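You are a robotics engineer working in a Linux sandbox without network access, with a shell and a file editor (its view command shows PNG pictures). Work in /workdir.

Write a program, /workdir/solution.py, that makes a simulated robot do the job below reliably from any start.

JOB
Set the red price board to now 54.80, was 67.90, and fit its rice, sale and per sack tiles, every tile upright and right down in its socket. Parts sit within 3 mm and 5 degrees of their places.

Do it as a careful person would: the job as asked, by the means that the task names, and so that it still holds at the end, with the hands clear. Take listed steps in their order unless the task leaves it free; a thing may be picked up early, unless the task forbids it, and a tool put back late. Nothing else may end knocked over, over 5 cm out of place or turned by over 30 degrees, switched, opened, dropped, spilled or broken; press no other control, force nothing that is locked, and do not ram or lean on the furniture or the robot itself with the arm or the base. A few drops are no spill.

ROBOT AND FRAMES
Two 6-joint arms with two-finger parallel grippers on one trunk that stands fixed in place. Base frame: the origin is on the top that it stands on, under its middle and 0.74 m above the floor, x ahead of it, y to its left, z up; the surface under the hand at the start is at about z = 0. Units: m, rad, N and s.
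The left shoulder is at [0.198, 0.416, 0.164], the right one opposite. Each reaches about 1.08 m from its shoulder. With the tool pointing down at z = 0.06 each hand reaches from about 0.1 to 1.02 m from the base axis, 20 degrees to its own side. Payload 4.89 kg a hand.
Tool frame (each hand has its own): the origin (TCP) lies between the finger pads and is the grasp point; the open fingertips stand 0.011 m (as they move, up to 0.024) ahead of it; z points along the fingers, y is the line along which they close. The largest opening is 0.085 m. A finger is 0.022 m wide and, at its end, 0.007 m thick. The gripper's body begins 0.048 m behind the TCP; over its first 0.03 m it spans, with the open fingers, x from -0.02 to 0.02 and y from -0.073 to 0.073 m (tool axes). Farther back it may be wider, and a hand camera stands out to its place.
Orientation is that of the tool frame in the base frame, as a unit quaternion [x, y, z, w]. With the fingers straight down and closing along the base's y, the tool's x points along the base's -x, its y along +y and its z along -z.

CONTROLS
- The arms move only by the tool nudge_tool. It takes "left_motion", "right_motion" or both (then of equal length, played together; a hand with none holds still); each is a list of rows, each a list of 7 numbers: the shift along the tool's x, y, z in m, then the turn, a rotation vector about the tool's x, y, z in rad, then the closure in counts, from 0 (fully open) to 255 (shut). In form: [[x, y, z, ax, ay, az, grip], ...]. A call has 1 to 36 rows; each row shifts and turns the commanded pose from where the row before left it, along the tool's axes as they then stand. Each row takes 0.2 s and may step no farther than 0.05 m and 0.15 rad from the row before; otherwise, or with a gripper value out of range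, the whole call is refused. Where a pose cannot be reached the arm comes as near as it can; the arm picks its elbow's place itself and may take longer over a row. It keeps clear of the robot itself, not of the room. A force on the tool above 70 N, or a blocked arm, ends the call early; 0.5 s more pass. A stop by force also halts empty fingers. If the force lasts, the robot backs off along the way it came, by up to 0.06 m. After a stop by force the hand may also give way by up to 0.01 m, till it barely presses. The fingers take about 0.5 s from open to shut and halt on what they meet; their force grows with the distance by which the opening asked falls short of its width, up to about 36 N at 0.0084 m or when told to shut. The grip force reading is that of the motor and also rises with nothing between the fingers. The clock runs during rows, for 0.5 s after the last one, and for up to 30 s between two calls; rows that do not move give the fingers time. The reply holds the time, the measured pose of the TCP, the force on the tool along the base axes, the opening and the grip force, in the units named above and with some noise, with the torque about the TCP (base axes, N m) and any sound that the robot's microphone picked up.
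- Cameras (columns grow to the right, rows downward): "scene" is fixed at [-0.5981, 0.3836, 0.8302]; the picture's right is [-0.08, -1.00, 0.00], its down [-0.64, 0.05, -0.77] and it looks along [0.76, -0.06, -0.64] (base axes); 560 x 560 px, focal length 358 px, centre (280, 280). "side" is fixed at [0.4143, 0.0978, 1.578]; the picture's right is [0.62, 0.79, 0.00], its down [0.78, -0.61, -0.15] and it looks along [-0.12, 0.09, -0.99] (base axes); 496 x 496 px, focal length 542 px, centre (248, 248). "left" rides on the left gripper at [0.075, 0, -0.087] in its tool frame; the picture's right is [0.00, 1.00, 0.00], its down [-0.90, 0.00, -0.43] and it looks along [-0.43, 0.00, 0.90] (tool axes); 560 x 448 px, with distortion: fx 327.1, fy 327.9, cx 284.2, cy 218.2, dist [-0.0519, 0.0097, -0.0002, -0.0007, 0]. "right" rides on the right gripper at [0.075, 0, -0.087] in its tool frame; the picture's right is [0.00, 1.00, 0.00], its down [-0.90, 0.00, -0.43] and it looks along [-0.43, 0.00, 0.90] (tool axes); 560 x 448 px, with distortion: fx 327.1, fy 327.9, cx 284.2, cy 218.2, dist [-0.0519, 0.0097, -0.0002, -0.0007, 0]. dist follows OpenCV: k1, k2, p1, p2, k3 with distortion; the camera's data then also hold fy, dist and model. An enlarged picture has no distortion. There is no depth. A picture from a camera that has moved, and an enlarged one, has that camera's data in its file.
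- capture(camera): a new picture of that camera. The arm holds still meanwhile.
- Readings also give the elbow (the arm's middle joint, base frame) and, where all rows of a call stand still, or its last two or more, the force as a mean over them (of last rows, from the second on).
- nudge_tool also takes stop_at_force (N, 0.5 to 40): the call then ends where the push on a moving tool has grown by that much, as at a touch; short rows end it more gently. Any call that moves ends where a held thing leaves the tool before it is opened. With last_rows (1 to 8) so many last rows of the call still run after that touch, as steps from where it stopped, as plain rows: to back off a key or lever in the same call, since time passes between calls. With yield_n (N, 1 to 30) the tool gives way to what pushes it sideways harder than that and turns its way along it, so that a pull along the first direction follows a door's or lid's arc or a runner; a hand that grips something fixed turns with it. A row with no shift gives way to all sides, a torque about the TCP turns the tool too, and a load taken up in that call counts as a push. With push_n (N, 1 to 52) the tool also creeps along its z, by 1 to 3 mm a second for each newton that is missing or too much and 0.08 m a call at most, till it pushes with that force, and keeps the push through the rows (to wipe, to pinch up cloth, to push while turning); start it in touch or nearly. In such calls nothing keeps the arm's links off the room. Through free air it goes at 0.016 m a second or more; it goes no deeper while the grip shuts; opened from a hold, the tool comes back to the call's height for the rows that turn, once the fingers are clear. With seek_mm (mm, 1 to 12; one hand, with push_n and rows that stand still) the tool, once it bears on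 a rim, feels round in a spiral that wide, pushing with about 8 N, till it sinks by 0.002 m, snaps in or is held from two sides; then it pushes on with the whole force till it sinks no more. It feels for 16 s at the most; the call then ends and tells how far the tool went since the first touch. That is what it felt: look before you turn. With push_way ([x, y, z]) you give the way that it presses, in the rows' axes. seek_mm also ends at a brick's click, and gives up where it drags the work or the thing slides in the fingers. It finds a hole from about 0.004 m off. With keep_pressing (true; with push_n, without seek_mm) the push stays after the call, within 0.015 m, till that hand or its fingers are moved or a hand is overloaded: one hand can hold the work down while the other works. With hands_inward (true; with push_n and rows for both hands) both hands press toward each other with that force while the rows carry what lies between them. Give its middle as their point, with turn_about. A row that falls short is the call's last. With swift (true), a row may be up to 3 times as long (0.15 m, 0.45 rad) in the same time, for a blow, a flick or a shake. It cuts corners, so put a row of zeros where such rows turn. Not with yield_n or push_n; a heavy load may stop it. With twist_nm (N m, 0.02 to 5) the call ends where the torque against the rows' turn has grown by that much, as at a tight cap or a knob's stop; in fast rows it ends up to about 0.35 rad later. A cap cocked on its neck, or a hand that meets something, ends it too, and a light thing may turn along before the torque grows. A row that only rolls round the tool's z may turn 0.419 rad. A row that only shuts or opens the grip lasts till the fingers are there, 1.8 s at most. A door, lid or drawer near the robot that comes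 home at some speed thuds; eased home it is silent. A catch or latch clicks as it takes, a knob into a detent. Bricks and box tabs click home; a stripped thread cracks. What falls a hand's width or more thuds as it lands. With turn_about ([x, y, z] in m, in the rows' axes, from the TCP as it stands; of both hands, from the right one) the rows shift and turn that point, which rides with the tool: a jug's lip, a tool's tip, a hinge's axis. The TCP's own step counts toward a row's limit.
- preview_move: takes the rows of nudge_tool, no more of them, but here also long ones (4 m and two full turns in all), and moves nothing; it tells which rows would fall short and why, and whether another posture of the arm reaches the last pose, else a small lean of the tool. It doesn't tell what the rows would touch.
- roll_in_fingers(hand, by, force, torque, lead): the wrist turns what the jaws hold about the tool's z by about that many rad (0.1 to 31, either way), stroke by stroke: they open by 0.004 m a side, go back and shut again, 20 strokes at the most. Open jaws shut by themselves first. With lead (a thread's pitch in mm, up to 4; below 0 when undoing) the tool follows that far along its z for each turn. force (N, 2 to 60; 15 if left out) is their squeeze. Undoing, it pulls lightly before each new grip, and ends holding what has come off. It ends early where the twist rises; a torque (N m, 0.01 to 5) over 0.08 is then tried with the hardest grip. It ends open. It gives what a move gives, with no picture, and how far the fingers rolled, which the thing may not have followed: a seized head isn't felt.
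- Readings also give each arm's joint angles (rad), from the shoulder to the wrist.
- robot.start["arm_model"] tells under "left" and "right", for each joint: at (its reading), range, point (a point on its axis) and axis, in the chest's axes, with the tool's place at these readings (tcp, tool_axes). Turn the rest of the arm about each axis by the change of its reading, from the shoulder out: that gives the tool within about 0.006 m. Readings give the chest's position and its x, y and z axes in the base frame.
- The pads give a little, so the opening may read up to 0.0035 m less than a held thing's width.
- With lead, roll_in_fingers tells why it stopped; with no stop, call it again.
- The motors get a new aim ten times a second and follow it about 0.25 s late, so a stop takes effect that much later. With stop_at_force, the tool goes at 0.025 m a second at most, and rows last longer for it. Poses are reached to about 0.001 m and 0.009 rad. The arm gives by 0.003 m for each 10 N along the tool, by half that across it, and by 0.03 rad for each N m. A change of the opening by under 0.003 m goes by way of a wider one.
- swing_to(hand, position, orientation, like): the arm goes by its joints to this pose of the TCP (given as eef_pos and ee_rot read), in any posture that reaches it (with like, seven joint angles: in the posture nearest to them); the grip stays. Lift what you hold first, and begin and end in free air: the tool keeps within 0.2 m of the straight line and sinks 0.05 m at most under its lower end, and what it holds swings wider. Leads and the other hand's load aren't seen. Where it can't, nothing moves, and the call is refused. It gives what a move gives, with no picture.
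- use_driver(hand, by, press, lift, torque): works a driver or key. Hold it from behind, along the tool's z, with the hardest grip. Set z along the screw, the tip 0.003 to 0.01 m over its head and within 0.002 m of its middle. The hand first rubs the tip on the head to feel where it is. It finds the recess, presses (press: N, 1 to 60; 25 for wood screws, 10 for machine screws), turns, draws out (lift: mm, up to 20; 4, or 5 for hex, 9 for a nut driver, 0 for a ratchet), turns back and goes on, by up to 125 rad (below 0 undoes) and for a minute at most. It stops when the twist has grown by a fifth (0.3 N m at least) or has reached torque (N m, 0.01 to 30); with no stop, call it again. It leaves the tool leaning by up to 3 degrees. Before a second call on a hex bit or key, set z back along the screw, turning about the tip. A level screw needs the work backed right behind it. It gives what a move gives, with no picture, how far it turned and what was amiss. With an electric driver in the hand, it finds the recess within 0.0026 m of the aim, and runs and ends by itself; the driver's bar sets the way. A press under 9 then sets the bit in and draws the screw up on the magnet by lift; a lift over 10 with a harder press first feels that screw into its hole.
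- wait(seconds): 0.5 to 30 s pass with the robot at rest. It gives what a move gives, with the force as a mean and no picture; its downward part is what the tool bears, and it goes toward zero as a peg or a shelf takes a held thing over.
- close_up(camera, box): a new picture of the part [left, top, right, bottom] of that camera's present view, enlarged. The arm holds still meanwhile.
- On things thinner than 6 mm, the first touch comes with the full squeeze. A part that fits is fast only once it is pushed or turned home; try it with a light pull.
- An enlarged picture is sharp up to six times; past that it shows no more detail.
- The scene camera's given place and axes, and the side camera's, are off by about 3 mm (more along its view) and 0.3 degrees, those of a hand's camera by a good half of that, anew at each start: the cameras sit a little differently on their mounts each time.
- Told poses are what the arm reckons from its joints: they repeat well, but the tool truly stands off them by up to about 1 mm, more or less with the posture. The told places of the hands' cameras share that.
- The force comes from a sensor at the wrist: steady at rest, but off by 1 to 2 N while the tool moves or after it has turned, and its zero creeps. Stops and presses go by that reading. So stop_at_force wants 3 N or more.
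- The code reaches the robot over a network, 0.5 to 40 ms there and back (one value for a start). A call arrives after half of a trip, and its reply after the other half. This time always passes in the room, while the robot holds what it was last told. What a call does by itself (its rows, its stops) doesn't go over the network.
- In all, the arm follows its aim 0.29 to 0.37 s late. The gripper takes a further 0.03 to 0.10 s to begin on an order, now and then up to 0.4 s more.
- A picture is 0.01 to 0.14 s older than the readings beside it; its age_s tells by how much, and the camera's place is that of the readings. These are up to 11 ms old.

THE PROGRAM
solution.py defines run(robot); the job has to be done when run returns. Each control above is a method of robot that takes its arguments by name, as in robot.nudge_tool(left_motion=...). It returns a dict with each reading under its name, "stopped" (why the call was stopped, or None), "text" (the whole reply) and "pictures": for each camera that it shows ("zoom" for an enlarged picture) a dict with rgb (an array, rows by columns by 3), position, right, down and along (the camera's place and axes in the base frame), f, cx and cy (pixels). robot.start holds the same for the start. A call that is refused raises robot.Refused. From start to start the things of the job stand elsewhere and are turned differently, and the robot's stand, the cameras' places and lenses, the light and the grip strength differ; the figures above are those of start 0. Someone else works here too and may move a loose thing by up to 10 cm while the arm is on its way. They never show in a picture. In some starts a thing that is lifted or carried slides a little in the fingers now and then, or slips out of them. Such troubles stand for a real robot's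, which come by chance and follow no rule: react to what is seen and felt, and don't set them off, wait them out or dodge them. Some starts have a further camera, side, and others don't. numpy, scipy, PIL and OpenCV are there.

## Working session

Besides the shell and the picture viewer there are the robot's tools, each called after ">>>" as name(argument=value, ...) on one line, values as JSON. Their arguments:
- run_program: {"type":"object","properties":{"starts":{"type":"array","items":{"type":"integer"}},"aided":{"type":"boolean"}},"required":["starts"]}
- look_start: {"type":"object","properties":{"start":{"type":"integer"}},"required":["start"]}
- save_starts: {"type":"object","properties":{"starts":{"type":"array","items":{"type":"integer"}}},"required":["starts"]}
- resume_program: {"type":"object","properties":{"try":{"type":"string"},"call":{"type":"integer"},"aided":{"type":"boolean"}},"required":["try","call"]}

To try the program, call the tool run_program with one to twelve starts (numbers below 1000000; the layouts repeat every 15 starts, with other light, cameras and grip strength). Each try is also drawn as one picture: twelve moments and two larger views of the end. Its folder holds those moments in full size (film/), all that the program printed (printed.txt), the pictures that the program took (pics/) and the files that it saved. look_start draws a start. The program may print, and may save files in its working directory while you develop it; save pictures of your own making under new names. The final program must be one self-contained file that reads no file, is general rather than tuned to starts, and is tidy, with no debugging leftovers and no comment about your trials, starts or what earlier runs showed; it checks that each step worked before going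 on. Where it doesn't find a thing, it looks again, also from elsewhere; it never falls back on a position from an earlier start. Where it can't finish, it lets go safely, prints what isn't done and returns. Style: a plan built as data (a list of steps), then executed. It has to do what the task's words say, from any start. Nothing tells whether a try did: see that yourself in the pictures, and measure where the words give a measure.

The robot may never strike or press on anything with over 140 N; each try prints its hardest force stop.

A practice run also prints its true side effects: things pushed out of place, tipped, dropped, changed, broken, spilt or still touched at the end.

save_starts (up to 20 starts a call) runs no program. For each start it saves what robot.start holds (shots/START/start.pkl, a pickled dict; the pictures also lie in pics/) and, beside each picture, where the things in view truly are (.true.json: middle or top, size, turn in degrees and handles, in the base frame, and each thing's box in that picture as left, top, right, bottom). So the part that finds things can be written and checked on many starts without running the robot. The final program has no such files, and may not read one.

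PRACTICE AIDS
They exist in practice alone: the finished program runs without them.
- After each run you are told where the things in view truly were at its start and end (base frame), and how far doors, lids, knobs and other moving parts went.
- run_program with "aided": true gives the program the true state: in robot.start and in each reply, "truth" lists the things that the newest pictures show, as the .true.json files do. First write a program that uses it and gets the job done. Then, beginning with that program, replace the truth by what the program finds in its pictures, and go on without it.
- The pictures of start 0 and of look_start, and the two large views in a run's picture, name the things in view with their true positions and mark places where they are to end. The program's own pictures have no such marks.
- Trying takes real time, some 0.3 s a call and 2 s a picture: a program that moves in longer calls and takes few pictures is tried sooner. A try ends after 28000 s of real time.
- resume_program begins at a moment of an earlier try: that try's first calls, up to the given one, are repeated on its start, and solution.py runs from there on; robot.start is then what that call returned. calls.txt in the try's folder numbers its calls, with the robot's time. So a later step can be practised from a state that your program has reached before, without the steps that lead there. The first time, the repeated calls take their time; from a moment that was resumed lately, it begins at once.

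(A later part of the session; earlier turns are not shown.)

```bash
cd /workdir && cat src/1_data.py src/2_geom.py
```

```text
"""Set the red price board to now 54.80, was 67.90, and fit its rice, sale and per sack tiles.

The left arm does the work, guided by its hand camera. The board slopes towards that arm's foot, so
a tile is gripped with the tool leaning far enough for its socket to be in reach; a tile that cannot
be gripped like that where it lies is first laid on a free spot. Before a tile goes in, one picture
measures both the tile in the fingers and its socket.

Lengths are in metres and poses are 4 x 4 matrices. The frames of tiles and of the board lie in the
middle of their faces: x to the reader's right, y up the face, z out of it.
"""
from contextlib import suppress
from copy import copy
from dataclasses import dataclass, replace
from functools import lru_cache
from itertools import chain, compress, cycle, islice, product
from typing import Callable

import cv2
import numpy as np
from numpy.linalg import inv, norm
from scipy import ndimage
from scipy.spatial.transform import Rotation, Slerp

MM = 0.001
DEG = np.pi / 180

# ---------------------------------------------------------------------------------------------------
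# The job and its parts
# ---------------------------------------------------------------------------------------------------

PRICE_NOW = "54.80"
PRICE_WAS = "67.90"

THICKNESS = 16 * MM
BOARD_SIZE = np.array([280, 210]) * MM
BOARD_HEIGHT, BOARD_BACK = 58 * MM, 104 * MM
BOARD_SLOPE = 20 * DEG
SOCKET_DEPTH = 6 * MM
SOCKET_PLAY = 0.7 * MM


@dataclass(frozen=True)
class Kind:
    """A sort of tile: size of its face, colours it may show, its prints and their finest detail."""
    name: str
    size: tuple
    colours: tuple
    marks: tuple
    grain: float
    is_round: bool = False


DIGITS = tuple("0123456789")
LARGE = Kind("large", (40 * MM, 56 * MM), ("yellow", "tan", "orange"), DIGITS, 1.4 * MM)
SMALL = Kind("small", (28 * MM, 40 * MM), ("white",), DIGITS, 1.0 * MM)
LONG = Kind("long", (140 * MM, 34 * MM), ("green",), ("rice",), 2.0 * MM)
ROUND = Kind("round", (42 * MM, 42 * MM), ("orange", "tan"), ("sale",), 0.7 * MM, is_round=True)
BLUE = Kind("blue", (32 * MM, 28 * MM), ("blue",), ("per sack",), 0.8 * MM)
KINDS = (LARGE, SMALL, LONG, ROUND, BLUE)


@dataclass(frozen=True)
class Tile:
    kind: Kind
    mark: str

    def __str__(self):
        return f"{self.kind.name} '{self.mark}' tile"


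def price_row(kind, price, columns, height):
    return {Tile(kind, digit): (x, height) for digit, x in zip(price.replace(".", ""), columns)}


# Middle of each tile's socket on the board (mm), in the order of the job.
SOCKETS = {
    **price_row(LARGE, PRICE_NOW, (-70, -14, 52, 108), 0),
    **price_row(SMALL, PRICE_WAS, (-76, -32, 22, 66), -72),
    Tile(LONG, "rice"): (-55, 73),
    Tile(ROUND, "sale"): (95, 73),
    Tile(BLUE, "per sack"): (111, -72),
}

# Colours as they look once the picture is balanced on the table's.
PALETTE = (
    ("table", (78, 95, 85)), ("white", (136, 138, 140)), ("white", (113, 115, 105)),
    ("yellow", (135, 114, 32)), ("orange", (123, 68, 30)), ("blue", (29, 48, 90)), ("green", (28, 59, 38)),
    ("red", (110, 30, 33)), ("red", (120, 62, 66)), ("tan", (112, 88, 60)), ("wall", (98, 98, 84)),
)


def arc(x, y, rx, ry, begin=0, end=360):
    return [(x + rx * np.cos(a), y + ry * np.sin(a)) for a in np.linspace(begin, end, 25) * DEG]


# Strokes of the digits on a large tile (mm, from the digit's middle). The height of that middle and
# the corners of the line under it are in shares of the face.
STROKE_WIDTH = 4.5
DIGIT_RISE = 0.06
UNDERLINE = ((-0.35, -0.38), (0.35, -0.38), (0.35, -0.43), (-0.35, -0.43))
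STROKES = {
    "0": [arc(0, 5.2, 11.2, 11.5, 0, 180) + arc(0, -5.2, 11.2, 11.5, 180, 360) + [(11.2, 5.2)]],
    "1": [[(-7, 9.6), (1.6, 16.8), (1.6, -16.8)]],
    "2": [arc(0, 7.2, 10.5, 9.6, 167, -35) + [(-11.2, -16.8), (11.2, -16.8)]],
    "3": [arc(-0.6, 9, 9.8, 7.8, 158, -90) + arc(-0.6, -7.7, 11.3, 9, 90, -155)],
    "4": [[(4.9, -16.8), (4.9, 16.8), (-11.2, -7.35), (11.2, -7.35)]],
    "5": [[(9, 16.8), (-7.9, 16.8), (-8.8, 1.9)] + arc(-0.6, -5.8, 11.5, 10.9, 135, -150)],
    "6": [arc(3.6, -1, 15.1, 17.8, 85, 180), arc(0, -6.1, 11.2, 10.6)],
    "7": [[(-11.2, 16.8), (11.2, 16.8), (-3.9, -16.8)]],
    "8": [arc(0, 9, 9.1, 7.8), arc(0, -7.85, 11.1, 8.9)],
    "9": [arc(-3.6, 1, 15.1, 17.8, 265, 360), arc(0, 6.1, 11.2, 10.6)],
}
HALF_TURNED = {"0": "0", "6": "9", "9": "6"}

# Lettering of the other tiles, centred on the face: size of a dot (mm) and the dots.
DOT_SHADES = ".:-+*#"
LETTERING = {
    "rice": (1.4, """
        ......................................................................................
        .....-#-.............#*...............................................................
        .....-#+.........:+..#*..+:...........................................................
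        .....+#-.........*#:.#*.-#+..........-###*:*#::*##-:####....:#*.+##*:...-#+...........
        .....+#-.........-#*.#*.*#:..........+####-*#:*####:####...-###:####*...-#*:--.--:--..
        :----*#+----:.....*#:#*-#+...........+#++#+*#-##:##-##::...+*##-#*-##...-#*+#+:####*..
        +###########+.....:-.#*.-:...........+#++#+*#-##:##-##......-##+#*:##...-#**#--#*+#*..
        -++++*#*++++:..:-----##-----:........+####-*#-##::-:##**....-##+#*:##...-####.-#*-#*..
        .....+#*.......+############-........+####:*#-##:..:####....-##+#*:##...-###*.-#*-#*..
        .....*##-......-+++*####++++:........+#++#-*#-##:*#-##::....-##+#*:##...-####.-#*-#*..
        ....-###*.........:#####*............+#++#-*#-##:##-##......-##+#*:##...-#*##:-#*+#*..
        ....*#:*#:........*#+#**#*...........+#++#+*#-##+##-##+-....-##-##+##...-#*+#+:####*..
        ...-#*.-#+.......*#*.#*.*#+..........+#++#+*#-+###*:####:...-##:####+...-#*-##.-++#*..
        ..:*#:..##:.....+#*..#*.:*#+.........-+--+-++:.+*+::++++:...:++.:+*+....:+-.++:+-*#*..
        .:##+...+##:...-##:..#*..:##-.................................................-####:..
        :##+.....+##-..:*:...#*...:#-...................................................::....
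        *#+.......-##:.......#*...............................................................
        :-.........:+........::...............................................................
    """),
    "sale": (0.8, """
        ....................................
        ..-*##*:...+*****:..***:....******+.
        .+######:..*#####-.:###-....######*.
        .#######+..*#####-.:###-....######*.
        -###-*##*..######+.:###-....###*+++.
        -###.+###..###*##+.:###-....###-....
        :###+::::.:###+##*.:###-....###-....
        .####+....:###-##*.:###-...:###+....
        .-####+...-##*-##*.:###-...:######*.
        ..-####+..+##*:###.:###-...:######*.
        ...-####-.+##+:###.:###-...:######*.
        .::.-###*.*##+:###::###-...:###+:::.
        -###.*###.*##+:###::###-...:###-....
        -###.-###.*#######-:###-...:###-....
        -###.-###.########-:###-...:###-....
        :###*###*:###**###+:###+---:####***.
        .#######+:###:.*##+:######*:#######.
        .:#####*.-###..+##*:######*:#######.
        ..:-++-..:---..:++-:++++++-.+++++++.
        ....................................
    """),
    "per sack": (0.8, """
        ...:+++:.+++--+++:....
        ...-####:###++###*....
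        ...-#+*#-#*-:+#+##....
        ...-#++#-#*..+#-*#....
        ...-#**#-###++###*....
        ...-###*:###-+#*#*....
        ...-#+:.:#*..+#-##....
        ...-#+..:#*..+#-##....
        ...-#+..:##*++#-##....
        ...-#+..:###*+#-**....
        ......................
        ......................
        ......................
        ......................
        ......................
        .-++:.-++-..++-.-+:++.
        :###*.+##*.+###++#-#*.
        -#+*#:*##*.*#-#*+#+#+.
        -#*::.*#*#.*#:#*+###:.
        .*#*..#**#.*#.::+###..
        ..*#*.#*+#:*#.::+###:.
        :+-*#-#*+#:*#:#*+#*#-.
        -#-*#-####-*#:#*+#+#+.
        :####-#++#-*###*+#-##.
        .+##--#-:#-:*#*:+#:*#:
        ......................
    """),
}


# ---------------------------------------------------------------------------------------------------
# Geometry
# ---------------------------------------------------------------------------------------------------

def frame(axes, origin):
    pose = np.eye(4)
    pose[:3, :3], pose[:3, 3] = axes, origin
    return pose


def shift(x=0.0, y=0.0, z=0.0):
    return frame(np.eye(3), (x, y, z))


def turn(x=0.0, y=0.0, z=0.0):
    return frame(cv2.Rodrigues(np.array([x, y, z], float))[0], (0, 0, 0))


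def moved_by(step):
    """The pose that a shift and a rotation vector, six numbers in all, lead to."""
    return shift(*step[:3]) @ turn(*step[3:])


def step_between(here, there):
    """Shift and rotation vector from one pose to another, along the axes of the first."""
    change = inv(here) @ there
    return np.r_[change[:3, 3], Rotation.from_matrix(change[:3, :3]).as_rotvec()]


def yaw_of(pose):
    return np.arctan2(pose[1, 0], pose[0, 0])


def is_near(here, there, distance, angle):
    step = step_between(here, there)
    return norm(step[:3]) <= distance and norm(step[3:]) <= angle


def place(pose, points):
    """Points given in the frame of a pose, in the frame that the pose is given in."""
    return np.asarray(points) @ pose[:3, :3].T + pose[:3, 3]


def lattice(xs, ys, zs):
    return np.array(list(product(xs, ys, zs)), float)


def dot(a, b):
    return np.sum(a * b, axis=-1)


def wrapped(angle):
    return (angle + np.pi) % (2 * np.pi) - np.pi


def outline(size, is_round=False, spacing=2 * MM):
    """Points round a rectangle or a circle in the plane z = 0, and their outward normals."""
    half = np.array(size) / 2
    if is_round:
        angles = np.arange(0, 2 * np.pi, spacing / half[0])
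        normals = np.c_[np.cos(angles), np.sin(angles), 0 * angles]
        return normals * half[0], normals
    points, normals = [], []
    for across, side in product((0, 1), (-1, 1)):
        reach = half[1 - across] - 2 * MM
        for along in np.linspace(-reach, reach, int(2 * reach / spacing) + 2):
            normals.append(side * np.eye(3)[across])
            points.append(normals[-1] * half[across] + along * np.eye(3)[1 - across])
    return np.array(points), np.array(normals)


def segment_distance(points, begin, end):
    away, span = points - begin, np.subtract(end, begin)
    return norm(away - np.clip(dot(away, span) / dot(span, span), 0, 1)[..., None] * span, axis=-1)


def box_distance(points, size):
    """Signed distance from a box that is centred on the origin."""
    beyond = np.abs(points) - np.asarray(size) / 2
    return norm(np.maximum(beyond, 0), axis=-1) + np.minimum(beyond.max(axis=-1), 0)


def resampled(poses, step, angle, eased=False):
    """The path through some poses in even steps of at most this length and angle, ends included."""
    poses = np.asarray(poses)
    rotations = Rotation.from_matrix(poses[:, :3, :3])
    lengths = norm(np.diff(poses[:, :3, 3], axis=0), axis=1)
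    angles = (rotations[:-1].inv() * rotations[1:]).magnitude()
    marks = np.r_[0, np.cumsum(np.maximum(lengths / step, angles / angle) + 1e-6)]
    strides = np.ones(int(np.ceil(marks[-1])))
    if eased:
        strides = np.r_[0.3, 0.6, strides[1:], 0.6, 0.3]
    at = np.minimum(np.r_[0, np.cumsum(strides)] / strides.sum(), 1) * marks[-1]
    path = np.tile(np.eye(4), (len(at), 1, 1))
    path[:, :3, :3] = Slerp(marks, rotations)(at).as_matrix()
    for axis in range(3):
        path[:, axis, 3] = np.interp(at, marks, poses[:, axis, 3])
    return path


@lru_cache(maxsize=None)
def tile_points(kind):
    """Points on the edges of a tile, in its frame."""
    rim = outline(kind.size, kind.is_round, spacing=(8 if kind.is_round else 20) * MM)[0]
    if not kind.is_round:
        rim = np.vstack([rim, lattice((-0.5, 0.5), (-0.5, 0.5), (0,)) * (*kind.size, 0)])
    return np.vstack([rim, rim - (0, 0, THICKNESS)])


def tile_distance(points, kind, pose):
    local = place(shift(z=THICKNESS / 2) @ inv(pose), points)
    if kind.is_round:
        local = np.stack([norm(local[..., :2], axis=-1), 0 * local[..., 1], local[..., 2]], axis=-1)
    return box_distance(local, (*kind.size, THICKNESS))


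def is_face_up(pose):
    return pose[2, 2] > np.cos(45 * DEG)


def turned_over(pose):
    """The pose of a tile that fills the same space with its face on the other side."""
    return pose @ shift(z=-THICKNESS) @ turn(x=np.pi)


def on_table(kind, attitude):
    """The pose of a tile that touches the table, with its middle over the origin."""
    points = place(attitude, tile_points(kind))
    return shift(*-points[:, :2].mean(axis=0), -points[:, 2].min()) @ attitude


def board_distance(points, board):
    slab = box_distance(place(shift(z=0.05) @ inv(board), points), (*BOARD_SIZE, 0.1))
    return np.maximum(slab, place(turn(x=BOARD_SLOPE) @ inv(board), points)[..., 1] - BOARD_BACK)


def board_at(x, y, yaw):
    return shift(x, y, BOARD_HEIGHT) @ turn(z=yaw) @ turn(x=BOARD_SLOPE)


def seat_of(tile, board):
    """The pose of a tile that is right down in its socket."""
    x, y = SOCKETS[tile]
    return board @ shift(x * MM, y * MM, THICKNESS - SOCKET_DEPTH)
```

```bash
cd /workdir && cat src/3_vision.py
```

```text
# ---------------------------------------------------------------------------------------------------
# Seeing
# ---------------------------------------------------------------------------------------------------

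FAINT_MATCH, SURE_MATCH = 0.75, 0.88


class View:
    """A picture with its camera. `mount` is how the camera sits off the place that is told."""

    def __init__(self, picture, mount, balance):
        axes = np.column_stack([picture["right"], picture["down"], picture["along"]])
        self.told = frame(Rotation.from_matrix(axes).as_matrix(), picture["position"])
        self.pose = self.told @ mount
        self.focal = np.array([picture["f"], picture.get("fy", picture["f"])])
        self.centre = np.array([picture["cx"], picture["cy"]]) - 0.5
        self.radial = np.asarray(picture.get("dist", (0, 0)))[:2]
        self.rgb = np.float32(np.asarray(picture["rgb"]) * balance)

    def project(self, points):
        local = place(inv(self.pose), points)
        flat = np.clip(local[..., :2] / np.maximum(local[..., 2:], 1e-6), -2, 2)
        square = dot(flat, flat)[..., None]
        return flat * (1 + square * (self.radial[0] + square * self.radial[1])) * self.focal + self.centre

    def sample(self, points, blur=0.0):
        """The colours at some points; NaN outside the picture."""
        pixels = np.float32(self.project(points))
        colours = cv2.remap(blurred(self.rgb, blur), pixels.reshape(len(pixels), -1, 2), None, cv2.INTER_LINEAR,
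                            borderValue=(np.nan,) * 3)
        return colours.reshape(*pixels.shape[:-1], 3)

    def covered(self, points):
        """A mask of the pixels that a convex thing with these corners covers."""
        hull = cv2.convexHull(np.int32(np.round(16 * self.project(points))))
        return cv2.fillConvexPoly(np.zeros(self.rgb.shape[:2], np.uint8), hull, 1, shift=4).view(bool)

    def pixel_size(self, point):
        return norm(point - self.pose[:3, 3]) / self.focal[0]

    def flattened(self, plane, shape, cell):
        """The plane round a pose as seen from straight above, in (rows, columns) square cells."""
        rows, columns = np.indices(shape)
        points = place(plane, cell_points(rows, columns, shape, cell))
        return self.sample(points, blur=min(4.0, 0.4 * cell / self.pixel_size(plane[:3, 3])))

    def brightness(self, plane, shape, cell):
        return np.nan_to_num(self.flattened(plane, shape, cell)[..., 1])

    def span(self, plane, limit=0.55):
        """Lower and upper corner of the part of a plane that the picture shows, in its frame."""
        camera = inv(plane) @ self.pose
        height, width = self.rgb.shape[:2]
        rays = (lattice((0, width), (0, height), (1,)) - [*self.centre, 0]) / [*self.focal, 1]
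        rays = rays @ camera[:3, :3].T
        away = np.clip(rays[:, :2] * camera[2, 3] / np.maximum(-rays[:, 2:], 1e-3), -limit, limit)
        return camera[:2, 3] + away.min(axis=0), camera[:2, 3] + away.max(axis=0)


def cell_points(rows, columns, shape, cell):
    x, y = (columns - (shape[1] - 1) / 2) * cell, ((shape[0] - 1) / 2 - rows) * cell
    return np.stack([x, y, 0 * x], axis=-1)


def blurred(image, blur):
    return cv2.GaussianBlur(image, (0, 0), blur) if blur > 0.3 else image


def hue_of(rgb):
    logs = np.log(np.asarray(rgb, np.float32) + 6)
    return logs - logs.mean(axis=-1, keepdims=True)


def colour_names(rgb):
    """The palette's name for each colour, with 'dark' for grey things and '' for what isn't seen."""
    hues, swatches = hue_of(np.nan_to_num(rgb)), hue_of([colour for _, colour in PALETTE])
    nearest = np.argmin(dot(swatches, swatches) - 2 * hues @ swatches.T, axis=-1)
    names = np.array([name for name, _ in PALETTE])[nearest]
    darkest = np.select([names == "white", names == "table"], [62, 45], 22)
    names[rgb.max(axis=-1) < darkest] = "dark"
    names[np.isnan(rgb[..., 1])] = ""
    return names


def colour_balance(views):
    """Gains for red, green and blue that give the table its colour in the palette."""
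    table = np.array(PALETTE[0][1])
    colours = np.vstack([cv2.resize(view.rgb, (70, 56), interpolation=cv2.INTER_AREA).reshape(-1, 3)
                         for view in views])
    hues = hue_of(colours)
    guesses = hues[(norm(hues - hue_of(table), axis=1) < 0.25) & (colours[:, 1] > np.median(colours[:, 1]))]
    support = max((norm(hues - guess, axis=1) < 0.04 for guess in guesses[::50]), key=colours[:, 1].dot)
    return table / np.median(colours[support], axis=0)


@lru_cache(maxsize=None)
def face_picture(tile, cell):
    """A tile's print as bright (above 0) or dark (below 0) marks, and a mask of its face."""
    fine = 0.1
    width, height = (round(side / MM / fine) for side in tile.kind.size)
    ink, face = np.zeros((height, width), np.float32), np.ones((height, width), np.float32)
    if tile.mark in LETTERING:
        pitch, drawing = LETTERING[tile.mark]
        dots = np.float32([[DOT_SHADES.index(sign) for sign in line] for line in drawing.split()])
        dots = cv2.resize(dots / dots.max(), None, fx=pitch / fine, fy=pitch / fine)
        top, left = (height - dots.shape[0]) // 2, (width - dots.shape[1]) // 2
        ink[top:top + dots.shape[0], left:left + dots.shape[1]] = dots
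    else:
        def pixels(points):
            return np.int32(np.round(16 * (points * [1, -1] + [(width - 1) / 2, (height - 1) / 2])))
        scale = width * MM / LARGE.size[0]
        strokes = [pixels(np.array(line) * scale + [0, DIGIT_RISE * height]) for line in STROKES[tile.mark]]
        cv2.polylines(ink, strokes, False, -1, round(STROKE_WIDTH * scale), shift=4)
        cv2.fillPoly(ink, [pixels(np.array(UNDERLINE) * [width, height])], -1, shift=4)
    if tile.kind.is_round:
        face = cv2.circle(0 * face, (width // 2, height // 2), width // 2, 1, -1)
    size = tuple(round(side / cell) for side in tile.kind.size)
    return tuple(cv2.resize(image, size, interpolation=cv2.INTER_AREA) for image in (ink, face))


@lru_cache(maxsize=None)
def print_bank(kind):
    """Angles, normalised prints (mark, angle, cell), masks (angle, cell) and the side of a patch."""
    side = 2 * int((kind.size[0] if kind.is_round else np.hypot(*kind.size)) / kind.grain / 2) + 1
    angles = np.arange(0, 360, 4 if kind == LONG else 6)

    def turned(image, angle):
        middle = (np.array(image.shape[::-1]) - 1) / 2
        warp = cv2.getRotationMatrix2D(tuple(middle), float(angle), 1)
        warp[:, 2] += side // 2 - middle
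        return cv2.GaussianBlur(cv2.warpAffine(image, warp, (side, side)), (0, 0), 1.2,
                                borderType=cv2.BORDER_CONSTANT).ravel()

    faces = [face_picture(Tile(kind, mark), kind.grain) for mark in kind.marks]
    masks = np.float32([turned(faces[0][1], angle) > 0.93 for angle in angles])
    prints = np.float32([[turned(ink, angle) for angle in angles] for ink, _ in faces])
    prints = (prints - (dot(prints, masks) / masks.sum(axis=1))[..., None]) * masks
    return angles * DEG, prints / norm(prints, axis=-1, keepdims=True), masks, side


@dataclass
class Sighting:
    tile: Tile
    pose: np.ndarray
    match: float


def print_candidates(view, kind, plane, least=0.6):
    """Places in a plane that look like faces of this kind, each with its best readings."""
    angles, prints, masks, side = print_bank(kind)
    low, high = view.span(plane)
    plane = plane @ shift(*(low + high) / 2)
    shape = tuple(np.maximum(np.int32((high - low)[::-1] / (2 * kind.grain)), 1))
    own = np.float32(np.isin(colour_names(view.flattened(plane, shape, 2 * kind.grain)), kind.colours))
    blobs, _ = ndimage.label(ndimage.uniform_filter(own, int(0.45 * min(kind.size) / kind.grain)) > 0.3)
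    found = []
    for number, box in enumerate(ndimage.find_objects(blobs), 1):
        rows, columns = np.nonzero(blobs[box] == number)
        if len(rows) > 6000:
            continue
        middle = [(part.start + part.stop - 1) / 2 for part in box]
        local = plane @ shift(*cell_points(*np.array(middle), shape, 2 * kind.grain))
        extent = tuple(2 * (part.stop - part.start - 1) + side for part in box)
        grey = blurred(view.brightness(local, extent, kind.grain), 1)
        patches = np.lib.stride_tricks.sliding_window_view(grey, (side, side))[2 * rows, 2 * columns]
        patches = patches.reshape(len(rows), -1)
        spread = patches ** 2 @ masks.T - (patches @ masks.T) ** 2 / masks.sum(axis=1)
        scores = (patches @ prints.reshape(-1, side * side).T).reshape(len(rows), -1, len(angles))
        scores /= np.sqrt(np.maximum(spread, 0) + 4 * masks.sum(axis=1))[:, None]
        points = cell_points(2 * rows + side // 2, 2 * columns + side // 2, extent, kind.grain)
        best = scores.max(axis=(1, 2))
        while best.max() > least:
            near = (norm(points - points[best.argmax()], axis=1) < 0.8 * min(kind.size)) & (best > 0)
            rivals, readings = scores[near], []
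            while len(readings) < 3 and rivals.max() > best.max() - 0.2:
                at, mark, angle = np.unravel_index(rivals.argmax(), rivals.shape)
                pose = local @ shift(*points[near][at]) @ turn(z=angles[angle])
                readings.append(Sighting(Tile(kind, kind.marks[mark]), pose, rivals.max()))
                rivals[:, mark, np.abs(wrapped(angles - angles[angle])) < 30 * DEG] = -1
            found.append(readings)
            best[near] = -1
    return found


def inner_print(tile, cell):
    """A tile's print without the rim of its face."""
    ink = face_picture(tile, cell)[0]
    rim = np.int32(np.array((11.5, 5.5) if tile.kind.is_round else (2, 2)) * MM / cell)
    return ink[rim[0]:-rim[0], rim[1]:-rim[1]].copy()


def best_warp(pattern, picture, motion):
    """How well a pattern can be laid on the middle of a picture, and the 3 x 3 warp that does it."""
    warp = np.eye(3, dtype=np.float32)
    warp[:2, 2] = np.subtract(picture.shape, pattern.shape)[::-1] / 2
    rows = 3 if motion == cv2.MOTION_HOMOGRAPHY else 2
    criteria = (cv2.TERM_CRITERIA_COUNT | cv2.TERM_CRITERIA_EPS, 40, 1e-5)
    try:
        match, warp[:rows] = cv2.findTransformECC(pattern, picture, warp[:rows].copy(), motion, criteria)
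    except cv2.error:
        match = 0.0
    return match, warp


def aligned_print(view, tile, pose):
    """Slide and turn a tile's print in its plane until it lies best on the picture."""
    cell = tile.kind.grain / 2
    ink = inner_print(tile, cell)
    grey = view.brightness(pose, np.add(ink.shape, 24), cell)
    match, warp = best_warp(ink, grey, cv2.MOTION_EUCLIDEAN)
    column, row, _ = warp @ [(ink.shape[1] - 1) / 2, (ink.shape[0] - 1) / 2, 1]
    change = shift(*cell_points(row, column, grey.shape, cell)) @ turn(z=np.arctan2(warp[0, 1], warp[0, 0]))
    return Sighting(tile, pose @ change, match)


def turned_round(kind, pose):
    """A tile's pose after half a turn about the middle of its digit."""
    return pose @ shift(y=2 * DIGIT_RISE * kind.size[1]) @ turn(z=np.pi)


def is_upside_down(view, tile, pose):
    """A 0, a 6 and a 9 also read as digits when turned round, so the line under them decides."""
    def line_depth(face):
        points = lattice(np.linspace(-0.28, 0.28, 9), (-0.33, -0.405, -0.465), (0,)) * (*tile.kind.size, 0)
        grey = np.nan_to_num(view.sample(place(face, points))[:, 1])
        above, line, below = np.median(grey.reshape(-1, 3), axis=0)
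        return min(above, below) - line

    return tile.mark in HALF_TURNED and line_depth(turned_round(tile.kind, pose)) > line_depth(pose)


def read_tiles(view, kind, plane):
    """The tiles of a kind whose faces lie in a plane."""
    for readings in print_candidates(view, kind, plane):
        best = max((aligned_print(view, one.tile, one.pose) for one in readings), key=lambda one: one.match)
        if is_upside_down(view, best.tile, best.pose):
            best = aligned_print(view, Tile(kind, HALF_TURNED[best.tile.mark]), turned_round(kind, best.pose))
        if best.match > FAINT_MATCH:
            yield best


def tiles_in(view, board):
    """All tiles in a picture that lie face up on the table or on the board."""
    def is_over_board(pose):
        eye, point = place(inv(board), [view.pose[:3, 3], pose[:3, 3]])
        hit = eye + (point - eye) * (eye[2] - THICKNESS / 2) / (eye[2] - point[2])
        return box_distance(hit[:2], BOARD_SIZE) < 0

    levels = ((shift(z=THICKNESS), False), (board @ shift(z=THICKNESS - SOCKET_DEPTH / 2), True))
    return [one for (plane, on_board), kind in product(levels, KINDS) for one in read_tiles(view, kind, plane)
            if is_over_board(one.pose) == on_board]


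@dataclass
class Edges:
    """Edges found in a picture: rays in the camera's frame, with the model's points and normals."""
    rays: np.ndarray
    points: np.ndarray
    normals: np.ndarray

    def misses(self, camera):
        """How far each ray passes outside its edge, with the camera's pose in the model's frame."""
        rays = self.rays @ camera[:3, :3].T
        eye = camera[:3, 3] - self.points
        return dot(eye - rays * eye[:, 2:] / rays[:, 2:], self.normals)


def find_edges(view, pose, points, normals, reach, signal):
    """Search along each normal for the first clear rise of `signal`, a function of the colours."""
    pixel = view.pixel_size(pose[:3, 3])
    step, margin = max(pixel / 3, reach / 25), 8
    across = np.arange(-int(reach / step) - margin, int(reach / step) + margin + 1) * step
    lines = points[:, None] + normals[:, None] * across[:, None]
    beside = np.cross(normals, [0, 0, 1])[:, None, None] * np.linspace(-MM, MM, 5)[:, None]
    colours = view.sample(place(pose, lines[:, :, None] + beside)).mean(axis=2)
    seen = np.isfinite(colours).all(axis=(1, 2))
    rise = ndimage.gaussian_filter1d(signal(np.nan_to_num(colours)), 2.5, axis=1, order=1)
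    before, here, after = (rise[:, margin + k:k - margin] for k in (-1, 0, 1))
    peaks = (here > before) & (here >= after) & (here > np.maximum(0.45 * here.max(axis=1), 0.4)[:, None])
    kept = np.nonzero(seen & peaks.any(axis=1))[0]
    at = kept, peaks[kept].argmax(axis=1)
    between = 0.5 * (after[at] - before[at]) / (2 * here[at] - before[at] - after[at])
    hits = points[kept] + normals[kept] * (across[at[1] + margin] + between * step)[:, None]
    return Edges(place(inv(view.pose) @ pose, hits), points[kept], normals[kept])


def robust_fit(misses, guess, doubt, tolerance):
    """The numbers that bring most `misses` within the tolerance; each is 0 give or take its doubt."""
    scaled = guess / doubt
    for _ in range(5):
        now = misses(scaled * doubt)
        slopes = np.column_stack([(misses((scaled + nudge) * doubt) - now) / 1e-3
                                  for nudge in 1e-3 * np.eye(len(doubt))])
        weighted = slopes.T / (tolerance ** 2 + now ** 2) / 4
        scaled = scaled - np.linalg.solve(weighted @ slopes + np.eye(len(doubt)), weighted @ now + scaled)
    return scaled * doubt


def print_contrast(view, tile, pose, shape, cell):
    """How much each cell round a tile's face stands out as ink, whatever shadows lie on it."""
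    grey = blurred(view.brightness(pose, shape, cell), 1) + 2
    brush = cv2.getStructuringElement(cv2.MORPH_ELLIPSE, (2 * int(5 * MM / cell) + 1,) * 2)
    ground = cv2.morphologyEx(grey, cv2.MORPH_OPEN if tile.mark in LETTERING else cv2.MORPH_CLOSE, brush)
    return np.float32(np.abs(grey / ground - 1))


def located_print(view, tile, pose, reach=20 * MM):
    """The place near a pose where a tile's print lies best without being turned."""
    cell = tile.kind.grain / 2
    ink = np.abs(inner_print(tile, cell))
    seen = np.minimum(print_contrast(view, tile, pose, np.add(ink.shape, 2 * int(reach / cell)), cell), 0.5)
    scores = cv2.matchTemplate(blurred(seen, 1.5), blurred(ink, 1.5), cv2.TM_CCOEFF_NORMED)
    best = cell_points(*np.unravel_index(scores.argmax(), scores.shape), scores.shape, cell)
    return Sighting(tile, pose @ shift(*best), scores.max())


def fit_tile(view, tile, guess, doubt):
    """A tile's pose in space from the size and the perspective of its print."""
    cell, change, border = tile.kind.grain / 4, np.zeros(6), 14
    ink = np.abs(inner_print(tile, cell))
    shape = np.add(ink.shape, 2 * border)
    probes = lattice((0.15, 0.5, 0.85), (0.15, 0.5, 0.85), (1,)) * [ink.shape[1], ink.shape[0], 1]
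    probes, normals = np.tile(probes, (2, 1)), np.repeat(np.eye(3)[:2], len(probes), axis=0)
    points = cell_points(probes[:, 1], probes[:, 0], ink.shape, cell)
    for blur in (4, 2, 1.5):
        pose = guess @ moved_by(change)
        contrast = print_contrast(view, tile, pose, shape, cell)
        full = np.percentile(contrast[border:-border, border:-border], 92) + 0.01
        seen = np.float32(np.clip(2 * contrast / full - 0.45, 0, 1))
        match, warp = best_warp(blurred(ink, blur), blurred(seen, blur), cv2.MOTION_HOMOGRAPHY)
        if match < 0.5:
            break
        columns, rows, depths = warp @ probes.T
        hits = cell_points(rows / depths, columns / depths, shape, cell)
        edges = Edges(place(inv(view.pose) @ pose, hits), points, normals)
        change = robust_fit(lambda step: edges.misses(inv(guess @ moved_by(step)) @ view.pose),
                            change, doubt, 0.04 * MM)
    return Sighting(tile, guess @ moved_by(change), match)


def measure_tile(view, tile, expected, doubt):
    """The pose of a tile that is about where it is expected, or None."""
    for yaw in (0, 15, -15, 30, -30):
        guess = located_print(view, tile, expected @ turn(z=yaw * DEG))
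        fitted = fit_tile(view, tile, guess.pose, doubt)
        DEBUG("  fit", expected, fitted.pose, guess.match, fitted.match)
        if fitted.match > SURE_MATCH:
            return fitted.pose
    return None


def sits_at(views, tile, seat):
    """Do the lines of sight to a tile's upright print, from two or more sides, meet at its seat?"""
    sightings = [(aligned_print(view, tile, seat), view) for view in views]
    lines = [place(inv(seat), [one.pose[:3, 3], view.pose[:3, 3]]) for one, view in sightings
             if one.match > FAINT_MATCH and is_near(seat, one.pose, 5 * MM, 4 * DEG)]
    if len(lines) < 2:
        return False
    slopes = np.array([(eye - hit)[:2] / eye[2] for hit, eye in lines])
    system = np.c_[np.tile(np.eye(2), (len(lines), 1)), -slopes.ravel()]
    x, y, height = np.linalg.lstsq(system, np.ravel([hit[:2] for hit, _ in lines]), rcond=None)[0]
    DEBUG("sits", tile, len(lines), np.array([x, y, height]) / MM)
    return np.hypot(x, y) < 2.5 * MM and abs(height) < 1.8 * MM


def socket_outline(tile):
    points, normals = outline(np.array(tile.kind.size) + 2 * SOCKET_PLAY, tile.kind.is_round)
    return points + np.array([*SOCKETS[tile], 0]) * MM, normals


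def board_edges(view, board, empty, reach):
    """The rims of the empty sockets and the border of the board; the normals point onto its face."""
    border, outward = outline(BOARD_SIZE, spacing=4 * MM)
    points, normals = (np.vstack(part) for part in zip((border, -outward), *map(socket_outline, empty)))
    is_border = (np.arange(len(points)) < len(border))[:, None]

    def signal(rgb):
        is_red = (rgb[..., 0] > 1.25 * rgb[..., 1]) & (rgb[..., 2] + 6 > 0.7 * rgb[..., 1])
        in_sight = is_red[:, -1:] & (is_border | (is_red.mean(axis=1, keepdims=True) > 0.9))
        return in_sight * np.where(is_border, rgb[..., 0] - rgb[..., 1], rgb[..., 0])

    return find_edges(view, board, points, normals, reach, signal)


def fit_socket(view, board, empty, tile):
    """The board's pose as one picture shows it, and the share of a socket's rim that was found."""
    doubt = np.array([3 * MM, 3 * MM, 0.25 * MM, 0.1 * DEG, 0.1 * DEG, 1 * DEG])
    level = board @ turn(x=-BOARD_SLOPE)
    change = np.zeros(6)

    def board_after(step):
        return level @ moved_by(step) @ turn(x=BOARD_SLOPE)

    for reach in (4 * MM, 2 * MM, 1 * MM):
        edges = board_edges(view, board_after(change), empty, reach)

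        def misses(step):
            return edges.misses(inv(board_after(step)) @ view.pose)

        change = robust_fit(misses, change, doubt, reach / 6)
    rim = box_distance(edges.points[:, :2] - np.array(SOCKETS[tile]) * MM, tile.kind.size) < 2 * MM
    found = np.sum(rim & (np.abs(misses(change)) < 0.8 * MM))
    return board_after(change), found / len(socket_outline(tile)[0])


def spot_board(views):
    """The rough pose of the board from the red in some pictures, or None."""
    plane, shape, cell = shift(0.3, 0.4, BOARD_HEIGHT), (240, 200), 6 * MM
    names = np.array([colour_names(view.flattened(plane, shape, cell)) for view in views])
    share = (names == "red").sum(axis=0) / (np.isin(names, ("red", "table")).sum(axis=0) + 0.5)
    is_table = np.float32((names == "table").any(axis=0))
    likeness = ndimage.uniform_filter(share, 40) * ndimage.uniform_filter(is_table, 80)
    if likeness.max() < 0.1:
        return None
    x, y, _ = place(plane, cell_points(*np.unravel_index(likeness.argmax(), shape), shape, cell))
    border, outward = outline(BOARD_SIZE, spacing=25 * MM)
    probes = np.vstack([border + outward * away * MM for away in (-20, -8, -3, 3, 8, 20)])
    signs = np.repeat([1, 1, 1, -1, -1, -1], len(border))
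    votes = [np.float32(part == "red") - np.float32(part == "table")
             for part in (colour_names(view.rgb) for view in views)]
    best = np.array([x, y, 0])
    for step, yaws in ((12 * MM, np.arange(0, 360, 8)), (4 * MM, np.arange(-9, 10, 3)),
                       (1.5 * MM, np.arange(-3, 4))):
        trials = best + lattice(np.arange(-3, 4) * step, np.arange(-3, 4) * step, yaws * DEG)
        points = np.array([place(board_at(*trial), probes) for trial in trials])
        score = sum(cv2.remap(vote, np.float32(view.project(points)), None, cv2.INTER_LINEAR) @ signs
                    for view, vote in zip(views, votes))
        best = trials[score.argmax()]
    return board_at(*best)


def fit_board_and_mount(views, rough, empty):
    """The board's pose and the camera's mount that suit pictures from several sides, and how well."""
    doubt = np.array([20 * MM, 20 * MM, 5 * DEG, 2 * MM, 2 * MM, 3 * MM, 0.3 * DEG, 0.3 * DEG, 0.3 * DEG])
    values = np.zeros(9)

    def poses(numbers):
        return board_at(*numbers[:3] + [*rough[:2, 3], yaw_of(rough)]), moved_by(numbers[3:])

    for reach in np.array([9, 7, 4, 2.5, 1.5]) * MM:
        board, mount = poses(values)
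        for view in views:
            view.pose = view.told @ mount
        found = [board_edges(view, board, empty, reach) for view in views]

        def misses(numbers):
            board, mount = poses(numbers)
            return np.concatenate([edges.misses(inv(board) @ view.told @ mount)
                                   for view, edges in zip(views, found)])

        values = robust_fit(misses, values, doubt, reach / 4)
    expected = len(outline(BOARD_SIZE, spacing=4 * MM)[0]) + sum(len(socket_outline(t)[0]) for t in empty)
    return *poses(values), np.sum(np.abs(misses(values)) < 0.8 * MM) / (expected * len(views))


def stray_votes(view, kind, known):
    """For each pixel: 1 if it has the kind's colour and no known tile is there, -1 for table and board."""
    names = colour_names(blurred(view.rgb, 0.7))
    votes = np.float32(np.isin(names, kind.colours)) - np.isin(names, ("table", "red"))
    for tile, pose in known.items():
        if place(inv(view.pose), pose[:3, 3])[2] > 0.08:
            votes[view.covered(place(pose, 1.12 * tile_points(tile.kind) + (0, 0, MM)))] = 0
    return votes


def stray_places(view, kind, board, known):
    """Places on the table or the board with a tile-sized patch of the kind's colour that isn't known."""
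    votes, places = stray_votes(view, kind, known), []
    cell, (across, along) = 2 * MM, sorted(kind.size)
    for surface in (np.eye(4), board):
        plane = surface @ shift(z=10 * MM)
        low, high = (-BOARD_SIZE / 2, BOARD_SIZE / 2) if surface is board else view.span(plane, 0.35)
        shape = tuple(np.int32((high - low)[::-1] / cell) + 30)
        points = place(plane @ shift(*(low + high) / 2), cell_points(*np.indices(shape), shape, cell))
        seen = cv2.remap(votes, np.float32(view.project(points)), None, cv2.INTER_NEAREST)
        patches, count = ndimage.label(ndimage.binary_opening(ndimage.binary_closing(seen > 0), np.ones((5, 5))))
        for patch in (patches == number for number in range(1, count + 1)):
            ring = ndimage.binary_dilation(patch, iterations=8) & ~ndimage.binary_dilation(patch, iterations=4)
            area = patch.sum() * cell ** 2
            if 0.5 * across * THICKNESS < area < 2.5 * across * along and np.mean(seen[ring] < 0) > 0.35:
                places.append(points[patch].mean(axis=0))
    return places


def fit_outline(views, kind, near, board, known):
    """The pose of a tile that lies anyhow, from its outline in several pictures, and how well it fits.
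    Which of its two broad sides is the face is left open."""
    votes = [stray_votes(view, kind, known) for view in views]
    face = place(board, lattice((-0.51, 0.51), (-0.51, 0.53), (0,)) * (*BOARD_SIZE, 0))
    for view, vote in zip(views, votes):
        vote[view.covered(np.vstack([face, face * (1, 1, 0)])) & ~view.covered(face)] = 0
        if board_distance(np.linspace(near, view.pose[:3, 3]), board).min() < 2 * MM:
            vote[view.covered(face) & (vote < 0)] = 0

    def score(pose):
        return sum(vote[view.covered(place(pose, corners))].sum() for view, vote in zip(views, votes))

    def improved(pose):
        best = score(pose)
        for size in (4, 4, 2, 2, 2, 1, 1, 1, 0.5, 0.5):
            for step in np.vstack([np.eye(6), -np.eye(6)]) * size * np.repeat([MM, 2 * DEG], 3):
                if (trial := score(pose @ moved_by(step))) > best:
                    best, pose = trial, pose @ moved_by(step)
        return pose

    corners = tile_points(kind) + (0, 0, THICKNESS / 2)
    middles = near + lattice(*[np.arange(-30, 31, 3) * MM] * 3)
    weight = sum(cv2.remap(blurred(vote, max(kind.size) / 4 / view.pixel_size(near)),
                           np.float32(view.project(middles[None])), None, cv2.INTER_LINEAR, borderValue=-1)
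                 for view, vote in zip(views, votes))
    guesses = [shift(*middles[weight.argmax()]) @ turn(z=yaw * DEG) @ turn(*np.multiply(tilt, DEG))
               for yaw, tilt in product(range(0, 360, 15), ((0, 0), (25, 0), (0, 25), (90, 0), (0, 90)))]
    pose = max(map(improved, sorted(guesses, key=score)[-6:]), key=score)
    inside, around = ([view.covered(place(pose, corners + margin * np.sign(corners))) for view in views]
                      for margin in (0, 5 * MM))
    union = sum(np.sum(one & (vote != 0) | wider & (vote > 0)) for one, wider, vote in zip(inside, around, votes))
    return pose @ shift(z=THICKNESS / 2), score(pose) / max(union, sum(map(np.sum, inside)) / 2)


def face_side(views, tile, pose):
    """Which way round a tile lies: its face is where a print shows, or else the side that is least seen."""
    def evidence(side):
        eyes = place(inv(side), [view.pose[:3, 3] for view in views])
        facing = eyes[:, 2] / norm(eyes, axis=1)
        printed = any(one.tile == tile for view in compress(views, facing > 0.2)
                      for one in read_tiles(view, tile.kind, side))
        return printed, -facing.max()

    return max(pose, turned_over(pose), key=evidence)
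```

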